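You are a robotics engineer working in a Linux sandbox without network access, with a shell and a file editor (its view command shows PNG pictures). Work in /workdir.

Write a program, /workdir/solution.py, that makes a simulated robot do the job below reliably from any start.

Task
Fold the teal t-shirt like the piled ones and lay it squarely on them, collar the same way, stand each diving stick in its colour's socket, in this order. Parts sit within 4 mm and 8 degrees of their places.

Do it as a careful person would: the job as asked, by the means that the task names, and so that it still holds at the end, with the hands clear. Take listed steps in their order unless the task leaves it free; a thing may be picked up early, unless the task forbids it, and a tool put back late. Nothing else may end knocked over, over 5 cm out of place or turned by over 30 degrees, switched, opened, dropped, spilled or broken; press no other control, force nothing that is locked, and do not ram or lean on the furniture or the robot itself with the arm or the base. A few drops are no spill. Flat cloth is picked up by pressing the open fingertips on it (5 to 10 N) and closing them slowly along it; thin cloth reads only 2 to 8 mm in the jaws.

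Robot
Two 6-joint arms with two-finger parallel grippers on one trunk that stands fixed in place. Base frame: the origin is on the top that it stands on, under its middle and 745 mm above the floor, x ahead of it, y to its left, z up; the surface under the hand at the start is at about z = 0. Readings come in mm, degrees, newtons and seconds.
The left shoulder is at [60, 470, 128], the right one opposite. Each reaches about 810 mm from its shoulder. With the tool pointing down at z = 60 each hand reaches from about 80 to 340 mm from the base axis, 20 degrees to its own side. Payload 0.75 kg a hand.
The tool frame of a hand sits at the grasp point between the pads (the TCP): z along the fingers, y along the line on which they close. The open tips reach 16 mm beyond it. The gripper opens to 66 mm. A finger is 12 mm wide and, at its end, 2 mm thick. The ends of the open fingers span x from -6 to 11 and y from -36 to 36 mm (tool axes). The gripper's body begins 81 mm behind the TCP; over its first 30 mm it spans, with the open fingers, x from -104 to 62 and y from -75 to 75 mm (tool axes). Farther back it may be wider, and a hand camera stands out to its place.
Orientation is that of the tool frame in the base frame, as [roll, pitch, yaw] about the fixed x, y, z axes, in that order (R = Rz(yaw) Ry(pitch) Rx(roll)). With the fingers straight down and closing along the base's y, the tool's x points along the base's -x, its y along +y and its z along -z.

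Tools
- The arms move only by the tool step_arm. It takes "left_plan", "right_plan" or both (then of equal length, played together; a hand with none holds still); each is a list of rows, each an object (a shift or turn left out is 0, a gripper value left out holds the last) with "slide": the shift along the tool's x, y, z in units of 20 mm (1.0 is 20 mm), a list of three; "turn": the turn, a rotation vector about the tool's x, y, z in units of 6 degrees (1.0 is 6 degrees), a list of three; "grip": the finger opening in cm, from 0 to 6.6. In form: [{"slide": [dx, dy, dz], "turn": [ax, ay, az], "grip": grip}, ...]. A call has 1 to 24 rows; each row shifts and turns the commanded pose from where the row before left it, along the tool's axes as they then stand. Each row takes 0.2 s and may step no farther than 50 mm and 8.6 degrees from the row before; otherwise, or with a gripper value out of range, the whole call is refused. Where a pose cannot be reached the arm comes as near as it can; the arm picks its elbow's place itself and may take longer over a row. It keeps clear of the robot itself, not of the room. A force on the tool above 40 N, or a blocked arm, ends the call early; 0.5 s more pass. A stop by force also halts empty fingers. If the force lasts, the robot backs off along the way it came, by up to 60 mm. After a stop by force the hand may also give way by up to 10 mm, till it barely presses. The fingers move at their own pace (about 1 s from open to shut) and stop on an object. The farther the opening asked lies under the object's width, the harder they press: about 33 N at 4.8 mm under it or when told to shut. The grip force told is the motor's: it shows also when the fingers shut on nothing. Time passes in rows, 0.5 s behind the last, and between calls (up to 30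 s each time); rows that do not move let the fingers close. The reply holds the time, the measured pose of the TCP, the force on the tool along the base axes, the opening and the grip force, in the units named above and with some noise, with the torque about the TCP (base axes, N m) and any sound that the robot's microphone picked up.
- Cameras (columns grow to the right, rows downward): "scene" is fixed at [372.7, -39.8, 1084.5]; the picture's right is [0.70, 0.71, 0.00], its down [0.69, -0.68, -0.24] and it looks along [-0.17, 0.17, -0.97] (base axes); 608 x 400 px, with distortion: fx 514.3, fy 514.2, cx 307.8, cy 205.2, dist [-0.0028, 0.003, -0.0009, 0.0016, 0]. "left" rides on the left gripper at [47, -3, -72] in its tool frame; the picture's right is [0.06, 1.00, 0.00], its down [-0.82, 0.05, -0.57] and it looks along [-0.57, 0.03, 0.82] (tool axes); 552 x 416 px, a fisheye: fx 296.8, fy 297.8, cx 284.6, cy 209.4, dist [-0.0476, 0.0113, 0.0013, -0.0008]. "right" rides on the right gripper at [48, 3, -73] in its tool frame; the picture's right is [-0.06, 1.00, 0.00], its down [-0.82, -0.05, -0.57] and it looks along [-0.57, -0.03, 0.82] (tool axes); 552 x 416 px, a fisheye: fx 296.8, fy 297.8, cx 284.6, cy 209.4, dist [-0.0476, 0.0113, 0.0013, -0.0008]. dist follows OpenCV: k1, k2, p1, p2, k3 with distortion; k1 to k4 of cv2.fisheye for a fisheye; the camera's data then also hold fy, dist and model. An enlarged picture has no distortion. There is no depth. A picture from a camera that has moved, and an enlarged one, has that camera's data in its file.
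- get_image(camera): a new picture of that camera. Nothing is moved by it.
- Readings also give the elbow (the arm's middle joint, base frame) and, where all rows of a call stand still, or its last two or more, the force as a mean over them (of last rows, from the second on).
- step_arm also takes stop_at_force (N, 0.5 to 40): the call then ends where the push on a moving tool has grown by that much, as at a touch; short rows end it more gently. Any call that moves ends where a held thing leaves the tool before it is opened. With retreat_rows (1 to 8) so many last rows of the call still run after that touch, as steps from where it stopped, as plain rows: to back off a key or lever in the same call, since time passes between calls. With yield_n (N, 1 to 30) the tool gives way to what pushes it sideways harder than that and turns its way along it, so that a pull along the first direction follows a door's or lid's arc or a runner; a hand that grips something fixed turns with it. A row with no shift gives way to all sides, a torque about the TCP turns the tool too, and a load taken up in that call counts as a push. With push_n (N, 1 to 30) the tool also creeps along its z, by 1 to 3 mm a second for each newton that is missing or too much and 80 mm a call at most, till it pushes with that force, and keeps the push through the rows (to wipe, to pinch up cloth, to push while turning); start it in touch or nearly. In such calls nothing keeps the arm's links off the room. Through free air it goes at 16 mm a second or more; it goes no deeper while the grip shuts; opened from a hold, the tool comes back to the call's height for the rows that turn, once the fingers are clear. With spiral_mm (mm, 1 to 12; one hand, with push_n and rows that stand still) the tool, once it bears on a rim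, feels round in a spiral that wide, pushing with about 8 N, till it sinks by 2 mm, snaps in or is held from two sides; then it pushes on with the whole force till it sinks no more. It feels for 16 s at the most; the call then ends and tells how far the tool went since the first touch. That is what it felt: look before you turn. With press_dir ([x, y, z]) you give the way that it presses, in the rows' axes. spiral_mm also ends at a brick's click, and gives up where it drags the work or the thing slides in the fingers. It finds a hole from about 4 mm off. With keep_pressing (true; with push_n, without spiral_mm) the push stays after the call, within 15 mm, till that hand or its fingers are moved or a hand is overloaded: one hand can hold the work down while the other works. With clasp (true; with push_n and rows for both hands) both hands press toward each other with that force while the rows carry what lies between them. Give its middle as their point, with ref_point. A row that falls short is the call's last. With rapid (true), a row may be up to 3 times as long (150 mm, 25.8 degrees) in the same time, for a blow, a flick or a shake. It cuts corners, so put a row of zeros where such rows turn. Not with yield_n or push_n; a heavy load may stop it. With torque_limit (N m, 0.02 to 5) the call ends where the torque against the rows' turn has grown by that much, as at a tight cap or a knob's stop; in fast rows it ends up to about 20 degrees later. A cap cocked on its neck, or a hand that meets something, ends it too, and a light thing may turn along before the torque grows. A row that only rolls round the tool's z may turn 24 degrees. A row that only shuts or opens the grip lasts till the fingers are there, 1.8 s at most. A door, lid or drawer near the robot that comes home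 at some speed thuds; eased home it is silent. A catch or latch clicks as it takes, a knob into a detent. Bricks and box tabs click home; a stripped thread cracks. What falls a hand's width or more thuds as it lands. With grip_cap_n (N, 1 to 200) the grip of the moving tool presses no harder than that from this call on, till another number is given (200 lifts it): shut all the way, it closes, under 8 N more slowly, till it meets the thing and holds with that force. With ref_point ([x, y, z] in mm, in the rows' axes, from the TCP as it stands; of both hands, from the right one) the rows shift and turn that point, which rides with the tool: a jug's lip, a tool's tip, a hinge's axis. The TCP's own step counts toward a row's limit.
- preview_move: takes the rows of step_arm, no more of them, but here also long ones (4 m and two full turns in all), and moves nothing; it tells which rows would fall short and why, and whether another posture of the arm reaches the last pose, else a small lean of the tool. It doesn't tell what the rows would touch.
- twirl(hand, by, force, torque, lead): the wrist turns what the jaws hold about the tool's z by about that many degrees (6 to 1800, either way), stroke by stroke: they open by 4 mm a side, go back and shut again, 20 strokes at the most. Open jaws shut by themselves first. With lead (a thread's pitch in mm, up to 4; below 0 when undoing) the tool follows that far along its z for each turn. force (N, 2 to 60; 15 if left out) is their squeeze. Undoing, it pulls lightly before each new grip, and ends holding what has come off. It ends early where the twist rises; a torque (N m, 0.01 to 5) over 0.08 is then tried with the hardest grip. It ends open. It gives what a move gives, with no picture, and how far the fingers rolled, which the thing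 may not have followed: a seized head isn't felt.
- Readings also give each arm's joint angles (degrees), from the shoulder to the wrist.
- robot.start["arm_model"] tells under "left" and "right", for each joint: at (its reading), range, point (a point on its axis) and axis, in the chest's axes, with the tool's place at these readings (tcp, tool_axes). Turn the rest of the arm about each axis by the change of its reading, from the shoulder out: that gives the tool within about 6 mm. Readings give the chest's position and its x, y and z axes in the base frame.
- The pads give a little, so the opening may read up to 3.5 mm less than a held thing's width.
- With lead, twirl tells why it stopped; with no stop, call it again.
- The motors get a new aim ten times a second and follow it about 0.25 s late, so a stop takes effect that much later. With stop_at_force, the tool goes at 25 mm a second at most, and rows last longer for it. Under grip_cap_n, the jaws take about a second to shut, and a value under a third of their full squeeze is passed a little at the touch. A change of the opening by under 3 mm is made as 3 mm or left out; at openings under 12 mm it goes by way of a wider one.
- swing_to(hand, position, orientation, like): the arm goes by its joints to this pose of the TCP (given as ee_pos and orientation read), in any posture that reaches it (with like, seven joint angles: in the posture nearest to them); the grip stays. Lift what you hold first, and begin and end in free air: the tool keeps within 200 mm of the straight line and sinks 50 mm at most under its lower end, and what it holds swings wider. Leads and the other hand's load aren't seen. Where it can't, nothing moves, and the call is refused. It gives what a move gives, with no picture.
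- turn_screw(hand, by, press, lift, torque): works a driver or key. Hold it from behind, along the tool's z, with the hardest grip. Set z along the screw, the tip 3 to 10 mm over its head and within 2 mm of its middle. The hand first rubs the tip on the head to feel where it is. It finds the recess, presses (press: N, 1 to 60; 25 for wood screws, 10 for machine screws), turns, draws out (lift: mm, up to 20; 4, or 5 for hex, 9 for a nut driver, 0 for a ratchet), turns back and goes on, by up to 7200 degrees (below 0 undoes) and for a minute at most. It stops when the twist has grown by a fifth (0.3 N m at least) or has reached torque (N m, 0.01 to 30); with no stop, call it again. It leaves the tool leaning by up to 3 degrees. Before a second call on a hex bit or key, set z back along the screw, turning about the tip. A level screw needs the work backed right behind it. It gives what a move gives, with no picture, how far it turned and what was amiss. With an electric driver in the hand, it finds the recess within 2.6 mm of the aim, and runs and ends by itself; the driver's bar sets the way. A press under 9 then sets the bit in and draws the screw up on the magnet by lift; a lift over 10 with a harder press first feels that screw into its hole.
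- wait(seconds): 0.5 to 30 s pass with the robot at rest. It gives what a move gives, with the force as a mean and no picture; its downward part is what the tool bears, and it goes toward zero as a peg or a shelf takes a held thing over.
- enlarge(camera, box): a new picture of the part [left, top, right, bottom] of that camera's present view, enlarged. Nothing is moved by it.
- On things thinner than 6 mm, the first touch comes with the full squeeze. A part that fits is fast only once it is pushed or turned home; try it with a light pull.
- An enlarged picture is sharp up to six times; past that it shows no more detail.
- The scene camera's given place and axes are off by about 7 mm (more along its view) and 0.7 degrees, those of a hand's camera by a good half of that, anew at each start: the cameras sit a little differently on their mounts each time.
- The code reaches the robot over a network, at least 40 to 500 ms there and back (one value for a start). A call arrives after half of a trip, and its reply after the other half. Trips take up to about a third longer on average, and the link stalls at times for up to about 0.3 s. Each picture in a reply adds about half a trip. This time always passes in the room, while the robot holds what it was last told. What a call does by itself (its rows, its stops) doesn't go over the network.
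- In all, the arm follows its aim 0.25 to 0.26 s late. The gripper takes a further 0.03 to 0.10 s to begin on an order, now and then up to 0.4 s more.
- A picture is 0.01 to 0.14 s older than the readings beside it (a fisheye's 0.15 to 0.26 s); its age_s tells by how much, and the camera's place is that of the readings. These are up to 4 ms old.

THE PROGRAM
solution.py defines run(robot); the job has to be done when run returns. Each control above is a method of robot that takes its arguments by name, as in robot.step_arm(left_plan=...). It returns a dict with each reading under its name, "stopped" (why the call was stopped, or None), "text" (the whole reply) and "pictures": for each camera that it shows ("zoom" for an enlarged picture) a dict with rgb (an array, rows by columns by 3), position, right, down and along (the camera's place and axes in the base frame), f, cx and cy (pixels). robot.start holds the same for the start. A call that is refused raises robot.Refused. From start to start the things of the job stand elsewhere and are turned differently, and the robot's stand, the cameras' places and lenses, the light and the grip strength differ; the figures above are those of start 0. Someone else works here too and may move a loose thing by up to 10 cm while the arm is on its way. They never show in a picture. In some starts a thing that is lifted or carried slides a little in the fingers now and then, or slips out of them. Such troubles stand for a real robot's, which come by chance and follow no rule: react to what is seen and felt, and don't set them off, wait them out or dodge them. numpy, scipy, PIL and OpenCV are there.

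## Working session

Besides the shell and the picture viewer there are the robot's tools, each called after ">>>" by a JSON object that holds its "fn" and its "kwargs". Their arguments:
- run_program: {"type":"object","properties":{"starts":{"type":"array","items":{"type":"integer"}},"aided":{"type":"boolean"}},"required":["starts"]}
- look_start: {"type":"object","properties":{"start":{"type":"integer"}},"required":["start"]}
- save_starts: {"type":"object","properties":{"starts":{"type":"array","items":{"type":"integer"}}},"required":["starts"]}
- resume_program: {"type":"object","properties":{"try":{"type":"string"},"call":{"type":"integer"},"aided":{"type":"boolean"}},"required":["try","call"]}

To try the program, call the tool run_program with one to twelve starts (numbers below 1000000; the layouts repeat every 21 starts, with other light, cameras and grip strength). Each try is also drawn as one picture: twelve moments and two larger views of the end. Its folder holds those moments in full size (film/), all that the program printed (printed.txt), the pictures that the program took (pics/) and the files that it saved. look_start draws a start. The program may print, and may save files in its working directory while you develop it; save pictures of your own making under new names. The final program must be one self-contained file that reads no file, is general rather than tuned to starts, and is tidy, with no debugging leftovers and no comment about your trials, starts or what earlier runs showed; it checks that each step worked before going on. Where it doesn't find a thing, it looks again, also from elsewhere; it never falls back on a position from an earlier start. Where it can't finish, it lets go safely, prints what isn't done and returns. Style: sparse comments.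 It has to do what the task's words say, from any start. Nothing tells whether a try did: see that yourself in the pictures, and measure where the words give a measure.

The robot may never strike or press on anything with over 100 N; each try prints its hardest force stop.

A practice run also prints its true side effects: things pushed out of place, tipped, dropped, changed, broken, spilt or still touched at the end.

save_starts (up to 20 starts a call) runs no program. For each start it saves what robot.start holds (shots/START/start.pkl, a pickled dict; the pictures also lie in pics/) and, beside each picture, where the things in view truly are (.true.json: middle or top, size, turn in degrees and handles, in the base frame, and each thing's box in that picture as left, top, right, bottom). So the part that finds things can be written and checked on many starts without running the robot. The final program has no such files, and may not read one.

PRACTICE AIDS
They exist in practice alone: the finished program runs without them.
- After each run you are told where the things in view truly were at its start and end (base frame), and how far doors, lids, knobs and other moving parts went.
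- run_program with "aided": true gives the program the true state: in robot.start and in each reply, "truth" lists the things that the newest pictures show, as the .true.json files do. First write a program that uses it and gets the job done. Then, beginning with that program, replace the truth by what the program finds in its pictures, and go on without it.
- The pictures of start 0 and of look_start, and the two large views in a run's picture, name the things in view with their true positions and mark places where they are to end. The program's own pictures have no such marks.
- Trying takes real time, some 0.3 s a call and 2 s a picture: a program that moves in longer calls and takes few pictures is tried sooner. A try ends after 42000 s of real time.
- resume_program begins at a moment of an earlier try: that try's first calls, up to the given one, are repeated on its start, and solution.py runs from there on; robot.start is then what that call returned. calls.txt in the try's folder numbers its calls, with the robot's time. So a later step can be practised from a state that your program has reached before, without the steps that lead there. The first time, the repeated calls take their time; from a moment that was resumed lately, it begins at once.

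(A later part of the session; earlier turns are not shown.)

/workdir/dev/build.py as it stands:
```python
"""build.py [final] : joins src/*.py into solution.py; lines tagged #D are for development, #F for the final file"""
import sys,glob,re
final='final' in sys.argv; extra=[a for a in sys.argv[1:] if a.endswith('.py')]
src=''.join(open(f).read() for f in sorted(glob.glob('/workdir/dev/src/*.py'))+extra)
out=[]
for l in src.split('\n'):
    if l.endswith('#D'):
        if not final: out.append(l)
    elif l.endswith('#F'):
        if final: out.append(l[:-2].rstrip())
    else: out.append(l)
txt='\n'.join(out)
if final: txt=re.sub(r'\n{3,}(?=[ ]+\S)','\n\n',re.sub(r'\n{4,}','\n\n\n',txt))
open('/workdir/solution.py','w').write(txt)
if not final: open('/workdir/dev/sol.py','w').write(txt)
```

```bash
cd /workdir/dev && cat src/f_sticks.py
```

```text
# ---------------------------------------------------------------- standing the sticks

GRIP_FROM_MIDDLE, STICK_OPENING, BORE = 42.0, 36.0, 10.6


def column(p, top, radius):
    return [vec(*(p[:2] + radius * bearing(a)), z) for z in np.arange(top, 0, -18) for a in range(0, 360, 60)]


def socket_mouth(view, colour, near, radius=45):
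    """Middle of the coloured ring round a socket's empty bore; None if no such ring is near."""
    grid = Grid(near - radius, near + radius, 0.5)
    mask = coloured(view.top(grid, SOCKET_TOP)[0], colour, 0.75).astype(np.float32)
    r = np.hypot(*np.mgrid[-20:20.1:0.5, -20:20.1:0.5])
    rim, bore, beyond = (r > BORE) & (r < BORE + 3), r < BORE, (r > 18) & (r < 20)
    kernel = rim / rim.sum() - bore / bore.sum() - 0.2 * beyond / beyond.sum()
    fit = cv2.filter2D(mask, -1, kernel.astype(np.float32), borderType=cv2.BORDER_CONSTANT)
    socket_mouth.fit = fit.max()  #D
    best = grid.xy.reshape(-1, 2)[fit.argmax()]
    return grid.xy[(fit > fit.max() - 0.04) & (norm(grid.xy - best, axis=2) < 5)].mean(0) if fit.max() > 0.42 else None


def end_of_stick(view, rim, outward):
    """Line of sight to the edge of a held stick's end, looked for round the place rim; None if it is not clear."""
    eye = view.pose()[0]
    across = unit(np.cross(outward, rim - eye))
    ahead = unit(np.cross(rim - eye, across))
    t, u = np.mgrid[-15:11:0.25, -20:20:0.25]
    rgb = view.sample(rim + t[..., None] * ahead + u[..., None] * across)[0]
    inner = (abs(t + 7.5) < 4.5) & (abs(u) < 4)
    inner &= np.ptp(rgb, axis=2) >= np.median(np.ptp(rgb[inner], axis=1))
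    hue, saturation, _ = cv2.cvtColor(np.median(rgb[inner], 0)[None, None], cv2.COLOR_RGB2HSV)[0, 0]
    hsv = cv2.cvtColor(rgb, cv2.COLOR_RGB2HSV)
    like = (abs(wrap(hsv[..., 0] - hue)) < 18 - 11 * saturation) & (hsv[..., 1] > 0.6 * saturation) & (abs(u) < 16)
    like = cv2.morphologyEx(cv2.medianBlur(like.astype(np.uint8), 7), cv2.MORPH_OPEN, np.ones((1, 17)))
    labels = cv2.connectedComponents(cv2.morphologyEx(like, cv2.MORPH_CLOSE, np.ones((11, 1))))[1]
    body = labels == 1 + np.bincount(labels[inner], minlength=2)[1:].argmax()
    end_of_stick.dbg = (rgb, body)  #D
    end = t[body].max(initial=-15)
    if saturation < 0.2 or not -10 < end < 9 or not (body & (t < end - 4)).any():
        return None
    return unit(rim + ahead * end + across * u[body & (abs(t - end + 4) < 2)].mean() - eye)


def stick_in_hand(view, foot, axis):
    """Foot and direction of the held stick, fitted to where its two ends show in the picture."""
    eye = view.pose()[0]
    across = unit(np.cross(axis, eye - foot))
    basis, lever = vec(axis, np.cross(across, axis), across), STICK_LENGTH / 2 + GRIP_FROM_MIDDLE

    def placed(x):
        lean = unit(axis + x[3:] * (0.06, 0.035) @ basis[1:])
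        return foot + axis * lever + x[:3] * (6, 2.5, 2) @ basis - lean * lever, lean

    def rims(x):
        end, lean = placed(x)
        return end + basis[1] * STICK_AXIS, end + lean * STICK_LENGTH - basis[1] * STICK_AXIS

    rays = [end_of_stick(view, rim, axis * sign) for rim, sign in zip(rims(np.zeros(5)), (-1, 1))]
    stick_in_hand.ends = [ray is not None for ray in rays]  #D
    stick_in_hand.dbg = [(end_of_stick(view, rim, axis * sign), end_of_stick.dbg)[1] for rim, sign in zip(rims(np.zeros(5)), (-1, 1))]  #D
    fit = least_squares(lambda x: np.hstack([x] + [np.cross(rim - eye, ray) / 0.5 for rim, ray in zip(rims(x), rays)
                                                   if ray is not None]), np.zeros(5))
    return placed(fit.x)


class StickJob:
    """What is known of the sticks and their sockets, and the steps to stand them."""

    def __init__(self, rig, marks, pile):
        self.rig, self.arm, self.pile = rig, rig.arms["left"], pile
        self.holes = {c: p[:2] for (kind, c), p in marks.items() if kind == "socket"}
        self.lying = {c: (p[:2], vec(0, 1)) for (kind, c), p in marks.items() if kind == "stick"}
        self.standing = set()

    def obstacles(self, but):
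        points = column(self.arm.shoulder, 130, 75) + column(vec(0, 0), 500, 25)
        for colour, p in self.holes.items():
            points += column(p, SOCKET_TOP, 15) + (column(p, STICK_LENGTH + 6, 9) if colour in self.standing else [])
        for colour, (p, along) in self.lying.items():
            points += [at(p + along * s + left_of(along) * w, z) for s in range(-60, 61, 12)
                       for w, z in ((-9, 8), (0, 16), (9, 8)) if colour != but]
        if self.pile is not None:
            points += [at(self.pile.place(s, w), PILE_TOP + 45) for s in np.linspace(0, PILE_LENGTH, 9)
                       for w in np.linspace(-PILE_WIDTH / 2, PILE_WIDTH / 2, 7)]
        return vec(points)

    def note_sticks(self, view):
        lying = {c: stick for c, stick in lying_sticks(view).items() if c not in self.standing}
        self.lying.update(lying)
        return lying

    def note_sockets(self, seen):
        """The stand is rigid, so the sockets out of sight move with those that were seen."""
        both = [c for c in seen if c in self.holes]
        if both:
            old, new = (vec([places[c] for c in both]) @ (1, 1j) for places in (self.holes, seen))
            twist = np.angle(np.vdot(old - old.mean(), new - new.mean())) if len(both) > 1 else 0.0
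            for colour, p in self.holes.items():
                moved = (complex(*p) - old.mean()) * np.exp(1j * twist) + new.mean()
                self.holes[colour] = vec(moved.real, moved.imag)
        self.holes.update(seen)

    def mouths(self, view, radius):
        seen = {c: socket_mouth(view, c, self.holes.get(c, self.stand()), radius) for c in STICKS if c not in self.standing}
        return {c: p for c, p in seen.items() if p is not None}

    def stand(self):
        return np.mean(list(self.holes.values()), 0) if self.holes else vec(270, 350)

    def find_socket(self, colour):
        for roll, shift in ((0, (0, 0)), (60, (0, 0)), (0, (60, 0)), (0, (0, -110)), (0, (0, 110)), (0, (-60, 0))):
            view = look_at(self.rig, "left", at(self.holes.get(colour, self.stand()) + shift, SOCKET_TOP), 290,
                           roll=roll, lowest=200)
            seen = self.mouths(view, 150) if view is not None else {}
            self.note_sockets(seen)
            if colour in seen:
                return True
        return False

    def find_stick(self, colour):
        """Look at a lying stick from above, searching the table if it is not where it was."""
        spots = [self.lying[colour][0]] * 2 if colour in self.lying else []
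        spots += [self.stand() + (90, 0), (420, 330), (420, 130), (280, 520), (400, -30), (200, 250), (200, 130),
                  (130, 330), (400, -200)]
        for i, spot in enumerate(spots):
            for _ in range(2):
                view = look_at(self.rig, "left", at(spot, STICK_AXIS), 270 if i < 2 else 340, roll=50 * (i == 1), lowest=180)
                if view is None or colour not in self.note_sticks(view):
                    break
                if norm(self.lying[colour][0] - spot) < 70:
                    return True
                spot = self.lying[colour][0]
        return False

    def upright(self, colour, held, foot, points):
        """Clearance and tool frame of the best way to stand the held stick in its socket."""
        best = (-np.inf, None)
        for azimuth in range(-180, 180, 10):
            frame = spin("z", azimuth) @ held
            low, high = ((at(self.holes[colour], z) - frame @ foot, frame) for z in (4, 150))
            if self.arm.easy(low, 10) and self.arm.easy(high, 10):
                q = self.arm.inverse(low)
                score = min(clearance(low, points, STICK_OPENING), 20) - np.abs(q[[3, 5]]).sum() / 60
                best = max(best, (score, frame), key=lambda option: option[0])
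        return best

    def plan(self, colour):
        """Grasp near one end with the fingers leaning along the stick, so that they lean when it stands too."""
        middle, along = self.lying[colour]
        points, options = self.obstacles(colour), []
        for top, dip in itertools.product((along, -along), (45, 55, 65, 75)):
            pose = by_tips(at(middle + top * (GRIP_FROM_MIDDLE - 5), 5), aim(heading(-top), dip))
            if self.arm.easy(pose, 10) and self.arm.easy((pose[0] + UP * 60, pose[1]), 10):
                foot = pose[1].T @ (at(middle - top * STICK_LENGTH / 2, STICK_AXIS) - pose[0])
                score, _ = self.upright(colour, aim(0, dip + 90), foot, points)
                options.append((min(score, clearance(pose, points, STICK_OPENING)) - (dip - 45) / 5, top, pose))
        self.rig.log('plan', colour, [round(o[0]) if np.isfinite(o[0]) else None for o in options])  #D
        best = max(options, key=lambda option: option[0], default=[-np.inf])
        return best[1:] if np.isfinite(best[0]) else None

    def holding(self):
        return 10 < self.rig.width("left") < 24

    def still_there(self, colour, top):
        """Whether the end of the stick that is about to be grasped shows where it was seen."""
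        view, end = self.rig.look("left"), self.lying[colour][0] + top * STICK_LENGTH / 2
        shares = []
        for ahead, heights in ((0, (5, 8, 11)), (22, (0, 2, 4))):
            rgb, seen = view.sample(vec([[at(end + top * ahead + left_of(top) * w, z) for w in range(-4, 5, 2)] for z in heights]))
            shares.append((coloured(rgb, colour, 0.75) & seen).mean())
        self.rig.log('  there', colour, vec(shares) * 100)  #D
        return shares[0] > 0.4 > shares[1]

    def pick(self, colour, wary):
        """Returns the held stick's foot and direction in the tool's axes; None if it was not taken."""
        rig, plan = self.rig, self.plan(colour)
        if plan is None:
            return None
        top, (p, frame) = plan
        rig.move(left=[(at(p, 190), frame, STICK_OPENING), (p + UP * 14, frame)])
        rig.settle(2.5, 2, left=(p + UP * 14, frame))
        rig.state('over', ['left'])  #D
        if wary and not self.still_there(colour, top):
            rig.move(left=(at(p, 170), frame))
            return None
        for _ in range(3):
            rig.step({"left": [row()] * 7}, push_n=6, press_dir=(frame.T @ -UP).tolist())
            rig.state('touch', ['left'])  #D
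            if rig.tips("left")[2] < 12:
                break
        rig.grip(["left"], 0, 1)
        rig.state('shut', ['left'])  #D
        p, frame = rig.pose("left")
        level = unit(np.cross(frame[:, 1], UP))
        axis = frame.T @ level * np.sign(level[:2] @ top)
        foot = frame.T @ (at(self.lying[colour][0] - top * STICK_LENGTH / 2, rig.tips("left")[2] + 1) - p) * [1, 0, 1]
        if not self.holding():
            rig.grip(["left"], STICK_OPENING, 1)
        rig.move(left=(at(p, 170), frame))
        rig.state('lifted', ['left'])  #D
        return (foot, axis) if self.holding() else None

    def hover(self, colour, foot, axis):
        """Hold the stick upright beside its socket and see where both are.

        Returns the tool's frame and the stick's foot and axis; no frame if the stick has slid or the socket is lost.
        """
        rig = self.rig
        for _ in range(3):
            side = unit(vec(0, 1, 0) - axis * axis[1])
            frame = self.upright(colour, vec(np.cross(side, axis), side, axis), foot, self.obstacles(colour))[1]
            if frame is None:
                break
            here, aside = rig.pose("left"), unit(frame[:2] @ (vec(-47, 0, 72) + foot)) * 17
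            goal = at(self.holes[colour] + aside, 142) - frame @ foot, frame
            rig.move(left=[(at(here[0], max(here[0][2], 250)), here[1]), (goal[0] + UP * 15, frame), goal])
            rig.settle(4, 2, left=goal)
            rig.state('high', ['left'])  #D
            if not self.holding():
                break
            view, (p, now) = rig.look("left"), rig.pose("left")
            end, lean = stick_in_hand(view, p + now @ foot, now @ axis)
            rig.log('  in hand', end - p - now @ foot, np.degrees(norm(lean - now @ axis)), stick_in_hand.ends)  #D
            if norm(end - p - now @ foot) > 7.5 or np.degrees(norm(lean - now @ axis)) > 3.2:
                break
            foot, axis = now.T @ (end - p), now.T @ lean
            mouth = socket_mouth(view, colour, self.holes[colour])
            rig.log('  mouth', None if mouth is None else mouth - self.holes[colour], socket_mouth.fit)  #D
            if mouth is None:
                if not self.find_socket(colour):
                    break
                continue
            shift = norm(mouth - self.holes[colour])
            self.note_sockets({colour: mouth})
            if shift < 10:
                return turned(np.degrees(np.cross(frame @ axis, UP))) @ frame, foot, axis
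        return None, foot, axis

    def insert(self, colour, foot, axis):
        rig = self.rig
        for _ in range(3):
            frame, foot, axis = self.hover(colour, foot, axis)
            if frame is None:
                break
            sight = frame @ (foot - (47, 0, -72))
            sight, across = sight / -sight[2], unit(np.cross(sight, UP))
            for shift in (0 * UP, 0 * UP, np.cross(across, UP) * 3, np.cross(across, UP) * -3, across * 3, across * -3):
                goal = at(self.holes[colour], SOCKET_TOP + 8) + shift - frame @ foot, frame
                rig.move(left=(goal[0] + UP * 6, frame))
                rig.settle(1.0, 3, left=goal)
                self.log_hover(colour, goal, foot)  #D
                height = self.press(frame, foot)
                if not self.holding():
                    return False
                if height < 17:
                    p, now = rig.pose("left")
                    rig.grip(["left"], STICK_OPENING, 1)
                    rig.move(left=[(p - now[:, 2] * 40 + UP * 10, now), (at(p - now[:, 2] * 50, 220), now)])
                    return True
                if height < SOCKET_TOP - 9:
                    break
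                foot = foot + frame.T @ sight * np.clip(height - SOCKET_TOP, -8, 8)
            rig.move(left=(rig.pose("left")[0] + UP * 60, frame))
        self.lay_down(colour)
        return False

    def log_hover(self, colour, goal, foot):  #D
        rig = self.rig  #D
        if not rig.truth: return  #D
        rig.look('left')  #D
        SOCK = {'purple': (-50, -25), 'green': (-50, 25), 'pink': (0, -25), 'yellow': (0, 25), 'blue': (50, -25), 'red': (50, 25)}  #D
        st, t = rig.truth['diving stick stand'], rig.truth[colour + ' diving stick']  #D
        p, now = rig.pose('left')  #D
        rig.log('  low', 'off', (p + now @ foot) - at(self.holes[colour], SOCKET_TOP), 'TRUE', t['centre'][:2] - vec(st['centre'][:2]) - spin('z', wrap(st['yaw'], 90))[:2, :2] @ SOCK[colour], t['foot_top_z'][0] - 36, 'tilt', t['tilt'], 'cam', unit((now @ (vec(47, 0, -72) - foot))[:2]))  #D

    def press(self, frame, foot):
        """Press the held stick gently down till it sinks no more; returns the height of its foot."""
        height = np.inf
        for _ in range(5):
            self.rig.step({"left": [row()] * 8}, push_n=5, press_dir=(frame.T @ -UP).tolist())
            p, now = self.rig.pose("left")
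            before, height = height, (p + now @ foot)[2]
            self.rig.log('  pressed', height, self.rig.force('left'), self.rig.width('left'))  #D
            if height < 9 or height > before - 2:
                break
        return height

    def lay_down(self, colour):
        """Put a stick that is still in the hand back where it lay."""
        rig = self.rig
        plan = self.plan(colour) if self.holding() else None
        if plan is not None:
            p, frame = plan[1]
            here = rig.pose("left")
            rig.move(left=[(at(here[0], 260), here[1]), (at(p, 200), frame), (p + UP * 25, frame)])
            rig.step({"left": [row()] * 12}, push_n=3, press_dir=(frame.T @ -UP).tolist())
            rig.grip(["left"], STICK_OPENING, 1)
            rig.move(left=(at(p, 190), frame))

    def check(self):
        """Forget the sticks whose tops do not show above their sockets."""
        unseen = set(self.standing)
        for roll in (0, 60, -60):
            view = look_at(self.rig, "left", at(self.stand(), 100), 230, roll=roll, lowest=220) if unseen else None
            for colour in list(unseen) if view is not None else []:
                grid = Grid(self.holes[colour] - 14, self.holes[colour] + 14, 1)
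                mask, disc = coloured(view.top(grid, STICK_LENGTH + 6)[0], colour, 0.75), grid.disc(10)
                cover = cv2.filter2D(mask.astype(np.float32), -1, disc / disc.sum())[5:-5, 5:-5].max()
                self.rig.log('check', colour, float(cover) * 100)  #D
                if cover > 0.9:
                    unseen.remove(colour)
        self.standing -= unseen

    def stand_up(self, colour):
        for tries_left in (2, 1, 0):
            if not (colour in self.holes or self.find_socket(colour)) or not self.find_stick(colour):
                return
            held = self.pick(colour, wary=tries_left > 0)
            if held is not None and self.insert(colour, *held):
                self.standing.add(colour)
                self.lying.pop(colour)
                return

    def run(self):
        for _ in range(3):
            for colour in ("pink", "yellow", "green", "purple", "red", "blue"):
                if colour not in self.standing:
                    self.stand_up(colour)
            self.check()
            if len(self.standing) == len(STICKS):
                return
            if time.time() - self.rig.t0 > 8500: break  #D
        raise Trouble("not standing in their sockets: the " + ", ".join(set(STICKS) - self.standing) + " stick")
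```

```bash
cd /workdir/dev && python build.py && rm -rf src_015 && cp -r src src_015
```

```text
(no output)
```

>>> {"fn": "run_program", "kwargs": {"starts": [84,87,88,89,91,94,95,96,97,98,101,104], "aided": true}}

```text
start 84: the program ran to its end; ended at 637 s after 334 calls; force stops 0; side effects: none; picture: runs/015_start84/film.png
truly, at the start (base frame, mm): teal t-shirt middle [369.0, -128.0, 26.0], its own corners (two of the hem, then the upper outer ends) [[351.0, -121.0, 1.0], [385.0, -179.0, 1.0], [407.0, -215.0, 5.0], [302.0, -55.0, 1.0]], the middle of its top edge [370.0, -243.0, 1.0], 24% lying open; red diving stick middle [469.0, 410.0, 8.0], turned -30.0 degrees; yellow diving stick middle [521.0, 219.0, 8.0], turned 127.0 degrees; green diving stick middle [369.0, 235.0, 8.0], turned -38.0 degrees; blue diving stick middle [520.0, 443.0, 8.0], turned 0.0 degrees; pink diving stick middle [411.0, 403.0, 8.0], turned 88.0 degrees; purple diving stick middle [445.0, 158.0, 8.0], turned 153.0 degrees; diving stick stand middle [295.0, 435.0, 18.0], turned -180.0 degrees; folded white t-shirt middle [172.0, 189.0, 31.0], turned 79.0 degrees; folded orange t-shirt middle [175.0, 201.0, 10.0], turned 76.0 degrees
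truly, at the end (base frame, mm): teal t-shirt middle [158.0, 191.0, 52.0], its own corners (two of the hem, then the upper outer ends) [[124.0, 92.0, 32.0], [131.0, 271.0, 53.0], [97.0, 213.0, 42.0], [86.0, 135.0, 42.0]], the middle of its top edge [40.0, 204.0, 8.0], 35% lying open; red diving stick middle [345.0, 459.0, 66.0], turned 107.0 degrees; yellow diving stick middle [296.0, 459.0, 66.0], turned -108.0 degrees; green diving stick middle [246.0, 460.0, 66.0], turned -90.0 degrees; blue diving stick middle [345.0, 409.0, 66.0], turned 79.0 degrees; pink diving stick middle [296.0, 411.0, 66.0], turned -165.0 degrees; purple diving stick middle [245.0, 410.0, 66.0], turned 79.0 degrees; diving stick stand middle [295.0, 435.0, 18.0], turned 180.0 degrees
Not done (t-shirt): dev time

start 87: the program ran to its end; ended at 737 s after 473 calls; force stops 0; side effects: none; picture: runs/015_start87/film.png
truly, at the start (base frame, mm): teal t-shirt middle [328.0, -341.0, 26.0], its own corners (two of the hem, then the upper outer ends) [[309.0, -339.0, 1.0], [357.0, -386.0, 1.0], [387.0, -415.0, 5.0], [245.0, -287.0, 1.0]], the middle of its top edge [358.0, -452.0, 1.0], 24% lying open; red diving stick middle [411.0, 279.0, 8.0], turned -27.0 degrees; yellow diving stick middle [471.0, 65.0, 8.0], turned 140.0 degrees; green diving stick middle [375.0, 121.0, 8.0], turned -15.0 degrees; blue diving stick middle [468.0, 268.0, 8.0], turned 17.0 degrees; pink diving stick middle [369.0, 260.0, 8.0], turned 32.0 degrees; purple diving stick middle [383.0, -14.0, 8.0], turned -175.0 degrees; diving stick stand middle [245.0, 285.0, 18.0], turned -180.0 degrees; folded white t-shirt middle [212.0, 83.0, 31.0], turned 94.0 degrees; folded orange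 t-shirt middle [210.0, 89.0, 10.0], turned 92.0 degrees
truly, at the end (base frame, mm): teal t-shirt middle [213.0, 98.0, 49.0], its own corners (two of the hem, then the upper outer ends) [[193.0, 28.0, 47.0], [218.0, 180.0, 25.0], [114.0, 223.0, 1.0], [204.0, 16.0, 64.0]], the middle of its top edge [89.0, 40.0, 20.0], 38% lying open; red diving stick middle [295.0, 309.0, 66.0], turned -150.0 degrees; yellow diving stick middle [246.0, 309.0, 66.0], turned -130.0 degrees; green diving stick middle [194.0, 310.0, 66.0], turned 29.0 degrees; blue diving stick middle [296.0, 259.0, 66.0], turned 140.0 degrees; pink diving stick middle [245.0, 259.0, 66.0], turned 70.0 degrees; purple diving stick middle [195.0, 259.0, 66.0], turned 1.0 degrees; diving stick stand middle [245.0, 285.0, 18.0], turned 180.0 degrees
Not done (t-shirt): dev time

start 88: the program ran to its end; ended at 878 s after 494 calls; force stops 0; side effects: none; picture: runs/015_start88/film.png
truly, at the start (base frame, mm): teal t-shirt middle [342.0, -219.0, 26.0], its own corners (two of the hem, then the upper outer ends) [[323.0, -220.0, 1.0], [377.0, -260.0, 1.0], [411.0, -284.0, 5.0], [253.0, -177.0, 1.0]], the middle of its top edge [387.0, -325.0, 1.0], 24% lying open; red diving stick middle [456.0, 319.0, 8.0], turned -34.0 degrees; yellow diving stick middle [521.0, 144.0, 8.0], turned 132.0 degrees; green diving stick middle [407.0, 153.0, 8.0], turned -3.0 degrees; blue diving stick middle [511.0, 347.0, 8.0], turned -5.0 degrees; pink diving stick middle [403.0, 304.0, 8.0], turned 53.0 degrees; purple diving stick middle [466.0, 106.0, 8.0], turned 159.0 degrees; diving stick stand middle [295.0, 335.0, 18.0], turned -180.0 degrees; folded white t-shirt middle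 [203.0, 113.0, 31.0], turned 93.0 degrees; folded orange t-shirt middle [202.0, 120.0, 10.0], turned 91.0 degrees
truly, at the end (base frame, mm): teal t-shirt middle [182.0, 108.0, 45.0], its own corners (two of the hem, then the upper outer ends) [[152.0, 58.0, 47.0], [174.0, 199.0, 44.0], [143.0, 130.0, 49.0], [99.0, -61.0, 10.0]], the middle of its top edge [62.0, 158.0, 3.0], 41% lying open; red diving stick middle [346.0, 359.0, 66.0], turned -10.0 degrees; yellow diving stick middle [295.0, 359.0, 66.0], turned -128.0 degrees; green diving stick middle [246.0, 360.0, 66.0], turned -101.0 degrees; blue diving stick middle [347.0, 310.0, 66.0], turned -90.0 degrees; pink diving stick middle [297.0, 309.0, 66.0], turned -150.0 degrees; purple diving stick middle [245.0, 309.0, 66.0], turned 21.0 degrees; diving stick stand middle [295.0, 335.0, 18.0], turned -180.0 degrees
Not done (t-shirt): dev time

start 89: the program ran to its end; ended at 685 s after 360 calls; force stops 0; side effects: none; picture: runs/015_start89/film.png
truly, at the start (base frame, mm): teal t-shirt middle [271.0, -158.0, 26.0], its own corners (two of the hem, then the upper outer ends) [[252.0, -157.0, 1.0], [302.0, -201.0, 1.0], [335.0, -228.0, 5.0], [185.0, -109.0, 1.0]], the middle of its top edge [308.0, -267.0, 1.0], 24% lying open; red diving stick middle [460.0, 346.0, 8.0], turned -33.0 degrees; yellow diving stick middle [510.0, 197.0, 8.0], turned 117.0 degrees; green diving stick middle [400.0, 123.0, 8.0], turned 3.0 degrees; blue diving stick middle [517.0, 356.0, 8.0], turned 1.0 degrees; pink diving stick middle [411.0, 352.0, 8.0], turned 26.0 degrees; purple diving stick middle [470.0, 210.0, 8.0], turned 162.0 degrees; folded white t-shirt middle [214.0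, 91.0, 31.0], turned 113.0 degrees; folded orange t-shirt middle [212.0, 100.0, 10.0], turned 111.0 degrees; diving stick stand middle [295.0, 385.0, 18.0], turned -180.0 degrees
truly, at the end (base frame, mm): teal t-shirt middle [205.0, 79.0, 49.0], its own corners (two of the hem, then the upper outer ends) [[193.0, -12.0, 2.0], [145.0, 127.0, 51.0], [158.0, 74.0, 44.0], [188.0, -9.0, 46.0]], the middle of its top edge [95.0, 66.0, 5.0], 36% lying open; red diving stick middle [346.0, 409.0, 66.0], turned -119.0 degrees; yellow diving stick middle [296.0, 412.0, 66.0], turned -110.0 degrees; green diving stick middle [247.0, 412.0, 66.0], turned -100.0 degrees; blue diving stick middle [345.0, 360.0, 66.0], turned 70.0 degrees; pink diving stick middle [296.0, 361.0, 66.0], turned -140.0 degrees; purple diving stick middle [246.0, 362.0, 66.0], turned 40.0 degrees; diving stick stand middle [295.0, 386.0, 18.0], turned 179.0 degrees
Not done (t-shirt): dev time

start 91: the program ran to its end; ended at 621 s after 306 calls; force stops 0; side effects: none; picture: runs/015_start91/film.png
truly, at the start (base frame, mm): teal t-shirt middle [314.0, -268.0, 26.0], its own corners (two of the hem, then the upper outer ends) [[296.0, -268.0, 1.0], [348.0, -309.0, 1.0], [382.0, -335.0, 5.0], [226.0, -223.0, 1.0]], the middle of its top edge [357.0, -375.0, 1.0], 24% lying open; red diving stick middle [456.0, 308.0, 8.0], turned -29.0 degrees; yellow diving stick middle [520.0, 110.0, 8.0], turned 113.0 degrees; green diving stick middle [419.0, 51.0, 8.0], turned -14.0 degrees; blue diving stick middle [504.0, 353.0, 8.0], turned 15.0 degrees; pink diving stick middle [403.0, 356.0, 8.0], turned 21.0 degrees; purple diving stick middle [466.0, 115.0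, 8.0], turned 165.0 degrees; diving stick stand middle [295.0, 335.0, 18.0], turned -180.0 degrees; folded white t-shirt middle [243.0, 78.0, 31.0], turned 86.0 degrees; folded orange t-shirt middle [245.0, 91.0, 10.0], turned 83.0 degrees
truly, at the end (base frame, mm): teal t-shirt middle [233.0, 89.0, 55.0], its own corners (two of the hem, then the upper outer ends) [[169.0, -16.0, 63.0], [225.0, 160.0, 45.0], [187.0, 90.0, 56.0], [158.0, 61.0, 53.0]], the middle of its top edge [128.0, 116.0, 2.0], 32% lying open; red diving stick middle [345.0, 361.0, 66.0], turned -120.0 degrees; yellow diving stick middle [294.0, 361.0, 66.0], turned -129.0 degrees; green diving stick middle [245.0, 360.0, 66.0], turned -100.0 degrees; blue diving stick middle [346.0, 310.0, 66.0], turned -90.0 degrees; pink diving stick middle [294.0, 311.0, 66.0], turned -150.0 degrees; purple diving stick middle [245.0, 309.0, 66.0], turned 10.0 degrees; diving stick stand middle [295.0, 335.0, 18.0], turned 180.0 degrees
Not done (t-shirt): dev time

start 94: the program ran to its end; ended at 529 s after 326 calls; force stops 0; side effects: none; picture: runs/015_start94/film.png
truly, at the start (base frame, mm): teal t-shirt middle [311.0, -397.0, 26.0], its own corners (two of the hem, then the upper outer ends) [[293.0, -394.0, 1.0], [338.0, -443.0, 1.0], [367.0, -474.0, 5.0], [231.0, -339.0, 1.0]], the middle of its top edge [337.0, -509.0, 1.0], 24% lying open; red diving stick middle [469.0, 210.0, 8.0], turned -30.0 degrees; yellow diving stick middle [517.0, 15.0, 8.0], turned 115.0 degrees; green diving stick middle [421.0, 27.0, 8.0], turned -13.0 degrees; blue diving stick middle [516.0, 198.0, 8.0], turned 2.0 degrees; pink diving stick middle [414.0, 202.0, 8.0],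 turned 52.0 degrees; purple diving stick middle [470.0, 60.0, 8.0], turned 162.0 degrees; diving stick stand middle [295.0, 235.0, 18.0], turned -180.0 degrees; folded white t-shirt middle [240.0, -64.0, 31.0], turned 115.0 degrees; folded orange t-shirt middle [237.0, -54.0, 10.0], turned 112.0 degrees
truly, at the end (base frame, mm): teal t-shirt middle [225.0, -71.0, 49.0], its own corners (two of the hem, then the upper outer ends) [[223.0, -165.0, 2.0], [163.0, 23.0, 25.0], [163.0, -65.0, 46.0], [168.0, -125.0, 44.0]], the middle of its top edge [122.0, -77.0, 8.0], 36% lying open; red diving stick middle [346.0, 259.0, 66.0], turned -150.0 degrees; yellow diving stick middle [295.0, 259.0, 66.0], turned -140.0 degrees; green diving stick middle [245.0, 260.0, 66.0], turned 50.0 degrees; blue diving stick middle [344.0, 210.0, 66.0], turned -90.0 degrees; pink diving stick middle [295.0, 211.0, 66.0], turned -150.0 degrees; purple diving stick middle [245.0, 209.0, 66.0], turned 9.0 degrees
Not done (t-shirt): dev time

start 95: the program ran to its end; ended at 772 s after 444 calls; force stops 0; side effects: none; picture: runs/015_start95/film.png
truly, at the start (base frame, mm): teal t-shirt middle [376.0, -153.0, 26.0], its own corners (two of the hem, then the upper outer ends) [[357.0, -155.0, 1.0], [414.0, -190.0, 1.0], [450.0, -212.0, 5.0], [284.0, -119.0, 1.0]], the middle of its top edge [430.0, -255.0, 1.0], 24% lying open; red diving stick middle [459.0, 369.0, 8.0], turned -33.0 degrees; yellow diving stick middle [517.0, 159.0, 8.0], turned 133.0 degrees; green diving stick middle [427.0, 201.0, 8.0], turned -17.0 degrees; blue diving stick middle [507.0, 351.0, 8.0], turned -2.0 degrees; pink diving stick middle [419.0, 377.0, 8.0], turned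 27.0 degrees; purple diving stick middle [470.0, 210.0, 8.0], turned 162.0 degrees; folded white t-shirt middle [240.0, 145.0, 31.0], turned 123.0 degrees; folded orange t-shirt middle [238.0, 156.0, 10.0], turned 121.0 degrees; diving stick stand middle [295.0, 385.0, 18.0], turned -180.0 degrees
truly, at the end (base frame, mm): teal t-shirt middle [247.0, 151.0, 56.0], its own corners (two of the hem, then the upper outer ends) [[240.0, 69.0, 52.0], [193.0, 148.0, 47.0], [203.0, 110.0, 44.0], [212.0, 139.0, 58.0]], the middle of its top edge [136.0, 78.0, 22.0], 32% lying open; red diving stick middle [271.0, 385.0, 14.0], turned 16.0 degrees; yellow diving stick middle [295.0, 411.0, 66.0], turned -111.0 degrees; green diving stick middle [245.0, 411.0, 66.0], turned -98.0 degrees; blue diving stick middle [346.0, 359.0, 66.0], turned -131.0 degrees; pink diving stick middle [295.0, 361.0, 66.0], turned -135.0 degrees; purple diving stick middle [246.0, 360.0, 66.0], turned 36.0 degrees; diving stick stand middle [295.0, 385.0, 18.0], turned -180.0 degrees
Not done (diving sticks): not standing in their sockets: the red stick

start 96: the program ran to its end; ended at 771 s after 467 calls; force stops 0; side effects: swim pile was pushed out of place; picture: runs/015_start96/film.png
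truly, at the start (base frame, mm): teal t-shirt middle [291.0, -343.0, 26.0], its own corners (two of the hem, then the upper outer ends) [[272.0, -337.0, 1.0], [311.0, -392.0, 1.0], [335.0, -426.0, 5.0], [219.0, -274.0, 1.0]], the middle of its top edge [300.0, -457.0, 1.0], 24% lying open; red diving stick middle [469.0, 210.0, 8.0], turned -30.0 degrees; yellow diving stick middle [526.0, 53.0, 8.0], turned 124.0 degrees; green diving stick middle [397.0, 31.0, 8.0], turned 4.0 degrees; blue diving stick middle [517.0, 226.0, 8.0], turned 7.0 degrees; pink diving stick middle [416.0, 225.0, 8.0], turned 46.0 degrees; purple diving stick middle [468.0, -7.0, 8.0], turned 161.0 degrees; folded white t-shirt middle [207.0, -74.0, 31.0], turned 109.0 degrees; diving stick stand middle [295.0, 235.0, 18.0], turned -180.0 degrees; folded orange t-shirt middle [204.0, -69.0, 10.0], turned 107.0 degrees
truly, at the end (base frame, mm): teal t-shirt middle [320.0, -227.0, 7.0], its own corners (two of the hem, then the upper outer ends) [[211.0, -441.0, 4.0], [159.0, -158.0, 5.0], [371.0, -36.0, 6.0], [503.0, -376.0, 9.0]], the middle of its top edge [476.0, -125.0, 4.0], 76% lying open; red diving stick middle [344.0, 260.0, 66.0], turned -141.0 degrees; yellow diving stick middle [295.0, 258.0, 66.0], turned -139.0 degrees; green diving stick middle [245.0, 257.0, 66.0], turned 40.0 degrees; blue diving stick middle [345.0, 209.0, 66.0], turned -90.0 degrees; pink diving stick middle [296.0, 208.0, 66.0], turned -160.0 degrees; purple diving stick middle [245.0, 207.0, 66.0], turned 59.0 degrees
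Not done (t-shirt): dev time

start 97: the program ran to its end; ended at 912 s after 499 calls; force stops 0; side effects: none; picture: runs/015_start97/film.png
truly, at the start (base frame, mm): teal t-shirt middle [355.0, -227.0, 26.0], its own corners (two of the hem, then the upper outer ends) [[337.0, -235.0, 1.0], [402.0, -253.0, 1.0], [443.0, -263.0, 5.0], [256.0, -220.0, 1.0]], the middle of its top edge [435.0, -310.0, 1.0], 24% lying open; red diving stick middle [374.0, 196.0, 8.0], turned -30.0 degrees; yellow diving stick middle [514.0, 112.0, 8.0], turned 129.0 degrees; green diving stick middle [421.0, 124.0, 8.0], turned -19.0 degrees; blue diving stick middle [510.0, 274.0, 8.0], turned 10.0 degrees; pink diving stick middle [436.0, 312.0, 8.0], turned 35.0 degrees; purple diving stick middle [470.0, 160.0, 8.0], turned 162.0 degrees; folded white t-shirt middle [191.0, 134.0, 31.0], turned 81.0 degrees; folded orange t-shirt middle [194.0, 148.0, 10.0], turned 79.0 degrees; diving stick stand middle [295.0, 335.0, 18.0], turned -180.0 degrees
truly, at the end (base frame, mm): teal t-shirt middle [203.0, 139.0, 58.0], its own corners (two of the hem, then the upper outer ends) [[158.0, 111.0, 49.0], [180.0, 222.0, 45.0], [155.0, 150.0, 43.0], [170.0, 129.0, 52.0]], the middle of its top edge [80.0, 172.0, 39.0], 32% lying open; red diving stick middle [346.0, 358.0, 66.0], turned -129.0 degrees; yellow diving stick middle [296.0, 359.0, 66.0], turned -130.0 degrees; green diving stick middle [246.0, 361.0, 66.0], turned -101.0 degrees; blue diving stick middle [346.0, 308.0, 66.0], turned -89.0 degrees; pink diving stick middle [296.0, 309.0, 66.0], turned -150.0 degrees; purple diving stick middle [244.0, 309.0, 66.0], turned 71.0 degrees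; diving stick stand middle [295.0, 334.0, 18.0], turned 179.0 degrees
Not done (t-shirt): dev time

start 98: the program ran to its end; ended at 829 s after 482 calls; force stops 0; side effects: none; picture: runs/015_start98/film.png
truly, at the start (base frame, mm): teal t-shirt middle [375.0, -334.0, 26.0], its own corners (two of the hem, then the upper outer ends) [[356.0, -335.0, 1.0], [411.0, -372.0, 1.0], [447.0, -395.0, 5.0], [283.0, -296.0, 1.0]], the middle of its top edge [425.0, -437.0, 1.0], 24% lying open; red diving stick middle [461.0, 286.0, 8.0], turned -34.0 degrees; yellow diving stick middle [523.0, 63.0, 8.0], turned 148.0 degrees; green diving stick middle [424.0, 66.0, 8.0], turned -11.0 degrees; blue diving stick middle [506.0, 281.0, 8.0], turned 1.0 degrees; pink diving stick middle [401.0, 305.0, 8.0], turned 40.0 degrees; purple diving stick middle [472.0, 79.0, 8.0], turned 160.0 degrees; folded white t-shirt middle [261.0, 93.0, 31.0], turned 93.0 degrees; folded orange t-shirt middle [260.0, 100.0, 10.0], turned 91.0 degrees; diving stick stand middle [295.0, 285.0, 18.0], turned -180.0 degrees
truly, at the end (base frame, mm): teal t-shirt middle [250.0, 96.0, 53.0], its own corners (two of the hem, then the upper outer ends) [[247.0, -32.0, 48.0], [245.0, 186.0, 41.0], [158.0, 148.0, 42.0], [203.0, 67.0, 43.0]], the middle of its top edge [123.0, 89.0, 2.0], 37% lying open; red diving stick middle [346.0, 310.0, 66.0], turned -140.0 degrees; yellow diving stick middle [296.0, 309.0, 66.0], turned -138.0 degrees; green diving stick middle [246.0, 310.0, 66.0], turned -160.0 degrees; blue diving stick middle [344.0, 261.0, 66.0], turned -76.0 degrees; pink diving stick middle [297.0, 260.0, 66.0], turned -150.0 degrees; purple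 diving stick middle [246.0, 260.0, 66.0], turned 9.0 degrees; diving stick stand middle [295.0, 285.0, 18.0], turned 180.0 degrees
Not done (t-shirt): dev time

start 101: the program ran to its end; ended at 763 s after 473 calls; force stops 0; side effects: none; picture: runs/015_start101/film.png
truly, at the start (base frame, mm): teal t-shirt middle [298.0, -63.0, 26.0], its own corners (two of the hem, then the upper outer ends) [[280.0, -67.0, 1.0], [339.0, -98.0, 1.0], [377.0, -117.0, 5.0], [203.0, -36.0, 1.0]], the middle of its top edge [360.0, -161.0, 1.0], 24% lying open; red diving stick middle [419.0, 460.0, 8.0], turned -30.0 degrees; yellow diving stick middle [469.0, 306.0, 8.0], turned 138.0 degrees; green diving stick middle [318.0, 198.0, 8.0], turned -23.0 degrees; blue diving stick middle [467.0, 455.0, 8.0], turned 3.0 degrees; pink diving stick middle [377.0, 456.0, 8.0], turned 90.0 degrees; purple diving stick middle [313.0, 336.0, 8.0], turned 144.0 degrees; diving stick stand middle [245.0, 485.0, 18.0], turned -180.0 degrees; folded white t-shirt middle [93.0, 193.0, 31.0], turned 97.0 degrees; folded orange t-shirt middle [91.0, 197.0, 10.0], turned 94.0 degrees
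truly, at the end (base frame, mm): teal t-shirt middle [412.0, -142.0, 14.0], its own corners (two of the hem, then the upper outer ends) [[520.0, -212.0, -42.0], [538.0, -139.0, -71.0], [436.0, -79.0, 9.0], [293.0, -160.0, 6.0]], the middle of its top edge [339.0, -15.0, 2.0], 31% lying open; red diving stick middle [296.0, 510.0, 66.0], turned -109.0 degrees; yellow diving stick middle [245.0, 510.0, 66.0], turned -99.0 degrees; green diving stick middle [318.0, 198.0, 8.0], turned -23.0 degrees; blue diving stick middle [295.0, 459.0, 66.0], turned 111.0 degrees; pink diving stick middle [244.0, 460.0, 66.0], turned -89.0 degrees; purple diving stick middle [313.0, 336.0, 8.0], turned 144.0 degrees; diving stick stand middle [245.0, 485.0, 18.0], turned 180.0 degrees
Not done (t-shirt): dev time
Not done (diving sticks): not standing in their sockets: the purple, green stick

start 104: the program ran to its end; ended at 512 s after 336 calls; force stops 0; side effects: none; picture: runs/015_start104/film.png
truly, at the start (base frame, mm): teal t-shirt middle [271.0, -137.0, 26.0], its own corners (two of the hem, then the upper outer ends) [[252.0, -133.0, 1.0], [294.0, -185.0, 1.0], [320.0, -218.0, 5.0], [195.0, -73.0, 1.0]], the middle of its top edge [287.0, -251.0, 1.0], 24% lying open; red diving stick middle [411.0, 460.0, 8.0], turned -29.0 degrees; yellow diving stick middle [467.0, 304.0, 8.0], turned 138.0 degrees; green diving stick middle [357.0, 251.0, 8.0], turned -5.0 degrees; blue diving stick middle [479.0, 491.0, 8.0], turned 9.0 degrees; pink diving stick middle [365.0, 435.0, 8.0], turned 37.0 degrees; purple diving stick middle [421.0, 290.0, 8.0], turned 169.0 degrees; folded white t-shirt middle [188.0, 233.0, 31.0], turned 97.0 degrees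; folded orange t-shirt middle [186.0, 238.0, 10.0], turned 94.0 degrees; diving stick stand middle [245.0, 485.0, 18.0], turned -180.0 degrees
truly, at the end (base frame, mm): teal t-shirt middle [193.0, 233.0, 56.0], its own corners (two of the hem, then the upper outer ends) [[166.0, 150.0, 52.0], [160.0, 322.0, 47.0], [147.0, 230.0, 43.0], [145.0, 207.0, 45.0]], the middle of its top edge [78.0, 220.0, 42.0], 32% lying open; red diving stick middle [296.0, 510.0, 66.0], turned -102.0 degrees; yellow diving stick middle [245.0, 510.0, 66.0], turned -82.0 degrees; green diving stick middle [357.0, 251.0, 8.0], turned -5.0 degrees; blue diving stick middle [296.0, 460.0, 66.0], turned 88.0 degrees; pink diving stick middle [246.0, 460.0, 66.0], turned -91.0 degrees; purple diving stick middle [421.0, 290.0, 8.0], turned 169.0 degrees; diving stick stand middle [245.0, 485.0, 18.0], turned -180.0 degrees; folded white t-shirt middle [188.0, 233.0, 31.0], turned 97.0 degrees; folded orange t-shirt middle [186.0, 238.0, 10.0], turned 94.0 degrees
Not done (t-shirt): dev time
Not done (diving sticks): not standing in their sockets: the purple, green stick
```

```bash
cd /workdir/runs; for d in 015_start*; do echo "== $d $(head -1 $d/log.txt | cut -d']' -f2)"; grep -h 'DRAW OUT\|DIAGONAL\|HEM\|  body\|FOLD\|HALF\|TRANSFER\|RESULT\|UPSET\|STOP\|TROUBLE\|UNLOCK\|FETCH' $d/log.txt | sed 's/np.float64//g; s/ t=[0-9.]*//' | awk '{ if ($3=="FOLD") printf "%s F%s ", $1, $4; else if ($3=="DRAW"||$3=="DIAGONAL"||$3=="HEM"||$3=="HALF"||$3=="FETCH") printf "%s %s ", $1,$3; else print substr($0,1,190)}'; done
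```

```text
== 015_start101  {'trail': 40, 'over': 32, 'sleeve': 135}
[46 DRAW [58 DIAGONAL [75 HEM [97 HEM [119 HEM [142 DRAW [155 DIAGONAL [174 HEM [179 r=3501] STOP l:[160, -185, 53] F[0, -7, 0] w25.9 g0.2 r:[288, -362, 41] F[-1, -1, -5] w25.5 g0.2 stopped in row 6 (left hand): the arm was blocked (forearm on the robot's body); the com
[199 r=3818] UPSET the fingers did not take the cloth
[206 HEM [211 r=3881] STOP l:[161, -183, 53] F[-1, -7, 1] w25.9 g0.0 r:[295, -358, 46] F[2, 1, -2] w25.9 g0.1 stopped in row 6 (left hand): the arm was blocked (forearm on the robot's body); the comm
[230 r=4103] UPSET the fingers did not take the cloth
[237 HEM [261 r=4365] UPSET the fingers did not take the cloth
[268 DRAW [280 DIAGONAL [299 HEM [308 r=5258] STOP l:[266, 29, 74] F[1, -4, 2] w0.0 g9.0 r:[75, -205, 83] F[0, -2, -1] w3.0 g21.5 stopped in row 3 (left hand): the held thing left the tool; the commanded pose is now the mea
[312 r=5319] UPSET the shirt slipped out of the fingers
[321 HEM [331 r=5659] STOP l:[601, -29, 314] F[-7, 5, -4] w3.0 g21.8 r:[595, -298, 326] F[5, 2, 4] w0.0 g17.2 stopped in row 5 (right hand): the held thing left the tool; the commanded pose is now th
[337 r=5815] UPSET the shirt slipped out of the fingers
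[344 r=5837] TROUBLE dev time
[471 r=6256] TROUBLE not standing in their sockets: the purple, green stick
== 015_start104  {'trail': 0, 'over': 32, 'sleeve': 110}
[46 DRAW [60 DIAGONAL [79 HEM [102 r=1698]   body [101.8, -147.6] 0.5 reach [188.1, 154.1, 82.8] face up False
[102 F1 [109 F-1 [121 F1 [129 F-1 [141 HALF [163 r=2846] TRANSFER size 242.6 203.1 angle 1.0 bias [0.0, 0.0]
[181 r=3534] RESULT size [236.2, 218.4] overhang far,left,near,right [-3.7, 20.8, 10.0, 13.6] angle 2.5 collar [-9.3, 34.4] 3.2558944 face True
[184 r=3548] TROUBLE dev time
[334 r=4237] TROUBLE not standing in their sockets: the purple, green stick
== 015_start84  {'trail': 40, 'over': 32, 'sleeve': 135}
[49 DRAW [61 DIAGONAL [80 HEM [104 r=1838]   body [141.3, -162.8] 2.1 reach [168.5, 129.5, 56.3] face up False
[104 F1 [112 F-1 [133 F1 [141 F-1 [153 HALF [175 r=3584] TRANSFER size 239.0 204.2 angle 2.0 bias [0.0, 0.0]
[196 r=4331] RESULT size [232.1, 222.1] overhang far,left,near,right [-16.8, 21.7, 25.4, 16.5] angle 3.0 collar [-2.6, -14.1] 3.0887818 face True
[199 r=4347] TROUBLE dev time
== 015_start87  {'trail': 0, 'over': 32, 'sleeve': 135}
[45 DRAW [57 DIAGONAL [76 HEM [98 r=1697]   body [127.5, -186.7] -5.1 reach [106.5, 88.2, 6.8] face up False
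[98 F1 [105 F-1 [117 F1 [125 F-1 [137 HALF [163 r=3076] TRANSFER size 241.3 197.6 angle 5.0 bias [0.0, 0.0]
[182 r=3846] RESULT size [231.9, 284.0] overhang far,left,near,right [-8.2, 77.2, 17.3, 2.3] angle 6.5 collar None 4.2617545 face True
[187 r=3867] TROUBLE dev time
[197 r=3914] STOP l:[360, 299, 144] F[-1, 0, -1] w0.0 g22.9 stopped in row 4 (left hand): the held thing left the tool; the commanded pose is now the measured one
[291 r=4373] STOP l:[362, 160, 140] F[0, 0, 0] w0.0 g23.5 stopped in row 4 (left hand): the held thing left the tool; the commanded pose is now the measured one
[448 r=5273] STOP l:[454, 304, 138] F[3, 0, 1] w0.0 g23.5 stopped in row 4 (left hand): the held thing left the tool; the commanded pose is now the measured one
== 015_start88  {'trail': 40, 'over': 26, 'sleeve': 135}
[45 DRAW [57 DIAGONAL [74 HEM [97 DRAW [110 DIAGONAL [127 HEM [149 HEM [170 HEM [192 DRAW [204 DIAGONAL [223 HEM [245 r=5350]   body [126.2, -166.4] -0.8 reach [128.4, 84.6, 47.0] face up False
[245 F1 [252 F-1 [263 F1 [271 F-1 [282 F1 [296 HALF [319 r=6378] TRANSFER size 249.2 197.3 angle -6.0 bias [0.0, 0.0]
[340 r=6859] RESULT size [236.5, 271.2] overhang far,left,near,right [-3.6, 40.7, 31.2, 39.9] angle -11.0 collar [-9.6, -33.8] 3.3278525 face True
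[345 r=6880] TROUBLE dev time
[448 r=7418] STOP l:[457, 357, 139] F[1, -1, 0] w0.0 g20.6 stopped in row 4 (left hand): the held thing left the tool; the commanded pose is now the measured one
== 015_start89  {'trail': 0, 'over': 26, 'sleeve': 110}
[41 DRAW [53 DIAGONAL [72 HEM [94 r=1841]   body [185.2, -256.8] 23.3 reach [71.0, 100.7, 73.6] face up False
[94 F1 [101 F-1 [113 F1 [121 F-1 [133 F1 [145 HALF [163 r=3420] TRANSFER size 231.7 201.3 angle -3.0 bias [0.0, 0.0]
[182 r=4114] RESULT size [227.2, 223.9] overhang far,left,near,right [-18.0, 21.5, 18.6, 23.8] angle -7.5 collar [-4.0, 19.7] 2.8850548 face True
[187 r=4138] TROUBLE dev time
== 015_start91  {'trail': 40, 'over': 38, 'sleeve': 110}
[45 DRAW [58 DIAGONAL [77 HEM [100 r=1894]   body [159.0, -181.9] 0.4 reach [108.2, 60.3, 21.2] face up False
[100 F1 [107 F-1 [118 F1 [126 F-1 [138 HALF [158 r=3345] TRANSFER size 238.5 209.3 angle 8.0 bias [0.0, 0.0]
[176 r=4188] RESULT size [235.8, 222.3] overhang far,left,near,right [-17.5, 29.9, 24.3, 3.4] angle 0.0 collar [-4.6, 22.8] 2.6073895 face True
[181 r=4215] TROUBLE dev time
== 015_start94  {'trail': 40, 'over': 32, 'sleeve': 110}
[45 DRAW [57 DIAGONAL [82 HEM [106 r=1854]   body [166.2, -333.7] 17.4 reach [-39.7, -20.6, -13.8] face up False
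[106 F1 [113 F-1 [124 F1 [131 F-1 [142 F1 [149 F-1 [160 HALF [178 r=3430] TRANSFER size 241.6 221.7 angle -4.0 bias [0.0, 0.0]
[197 r=4108] RESULT size [226.4, 243.8] overhang far,left,near,right [-18.1, 40.3, 24.7, 29.3] angle -9.0 collar [-2.8, 20.5] 3.3670738 face True
[202 r=4129] TROUBLE dev time
== 015_start95  {'trail': 0, 'over': 38, 'sleeve': 135}
[45 DRAW [57 DIAGONAL [76 HEM [100 r=1813]   body [186.0, -252.4] 19.7 reach [75.6, 91.9, 55.6] face up False
[100 F1 [107 F-1 [119 F1 [127 F-1 [139 F1 [151 HALF [170 r=3411] TRANSFER size 244.3 201.8 angle 6.0 bias [0.0, 0.0]
[189 r=4224] RESULT size [237.1, 205.1] overhang far,left,near,right [-3.0, 12.1, 8.8, 6.5] angle -2.0 collar [-9.9, 3.0] 2.20369 face True
[442 r=5602] TROUBLE not standing in their sockets: the red stick
== 015_start96  {'trail': 40, 'over': 26, 'sleeve': 110}
[45 DRAW [57 DIAGONAL [82 HEM [107 HEM [129 r=2903]   body [127.7, -309.3] 26.4 reach [-13.1, 44.9, 78.3] face up False
[129 F1 [145 r=2965] UPSET the fingers did not take the cloth
[153 F1 [169 r=3044] UPSET the fingers did not take the cloth
[177 F1 [193 r=3132] UPSET the fingers did not take the cloth
[201 r=3163] UPSET the folding came undone
[209 r=3192]   body [128.1, -309.9] 25.7 reach [-13.5, 42.2, 73.8] face up False
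[209 F1 [225 r=3260] UPSET the fingers did not take the cloth
[233 F1 [249 r=3356] UPSET the fingers did not take the cloth
[257 F1 [273 r=3449] UPSET the fingers did not take the cloth
[281 r=3478] UPSET the folding came undone
[289 r=3508] TROUBLE dev time
== 015_start97  {'trail': 40, 'over': 32, 'sleeve': 150}
[45 DRAW [57 DIAGONAL [76 HEM [99 r=1898]   body [121.1, -162.2] 1.2 reach [171.9, 97.8, 64.0] face up False
[99 F1 [106 F-1 [117 F1 [125 F-1 [137 HALF [159 r=3184] TRANSFER size 242.8 207.1 angle 3.0 bias [0.0, 0.0]
[178 r=4029] RESULT size [229.7, 230.9] overhang far,left,near,right [-6.8, 24.3, 7.5, 17.6] angle 0.0 collar [-10.3, 7.0] 3.34237 face True
[183 r=4053] TROUBLE dev time
== 015_start98  {'trail': 0, 'over': 32, 'sleeve': 150}
[45 DRAW [57 DIAGONAL [76 HEM [98 r=1717]   body [145.0, -172.2] 0.3 reach [120.2, 75.1, 37.1] face up False
[98 F1 [105 F-1 [117 F1 [125 F-1 [137 r=2551] UPSET the shirt's end is not square
[143 r=2573] UPSET the shirt's end is not square
[149 r=2595] UPSET the shirt's end is not square
[155 r=2619] UPSET the folding came undone
[161 DRAW [173 DIAGONAL [192 HEM [214 r=4069]   body [141.7, -171.4] -3.4 reach [120.2, 64.2, 20.4] face up False
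[214 F1 [221 F-1 [233 F1 [241 F-1 [253 HALF [275 r=5132] TRANSFER size 246.8 198.0 angle 5.0 bias [0.0, 0.0]
[294 r=5697] RESULT size [254.0, 237.1] overhang far,left,near,right [-9.6, 38.7, 29.7, 21.8] angle -8.0 collar [-5.7, -10.3] 2.6595197 face True
[299 r=5716] TROUBLE dev time
```

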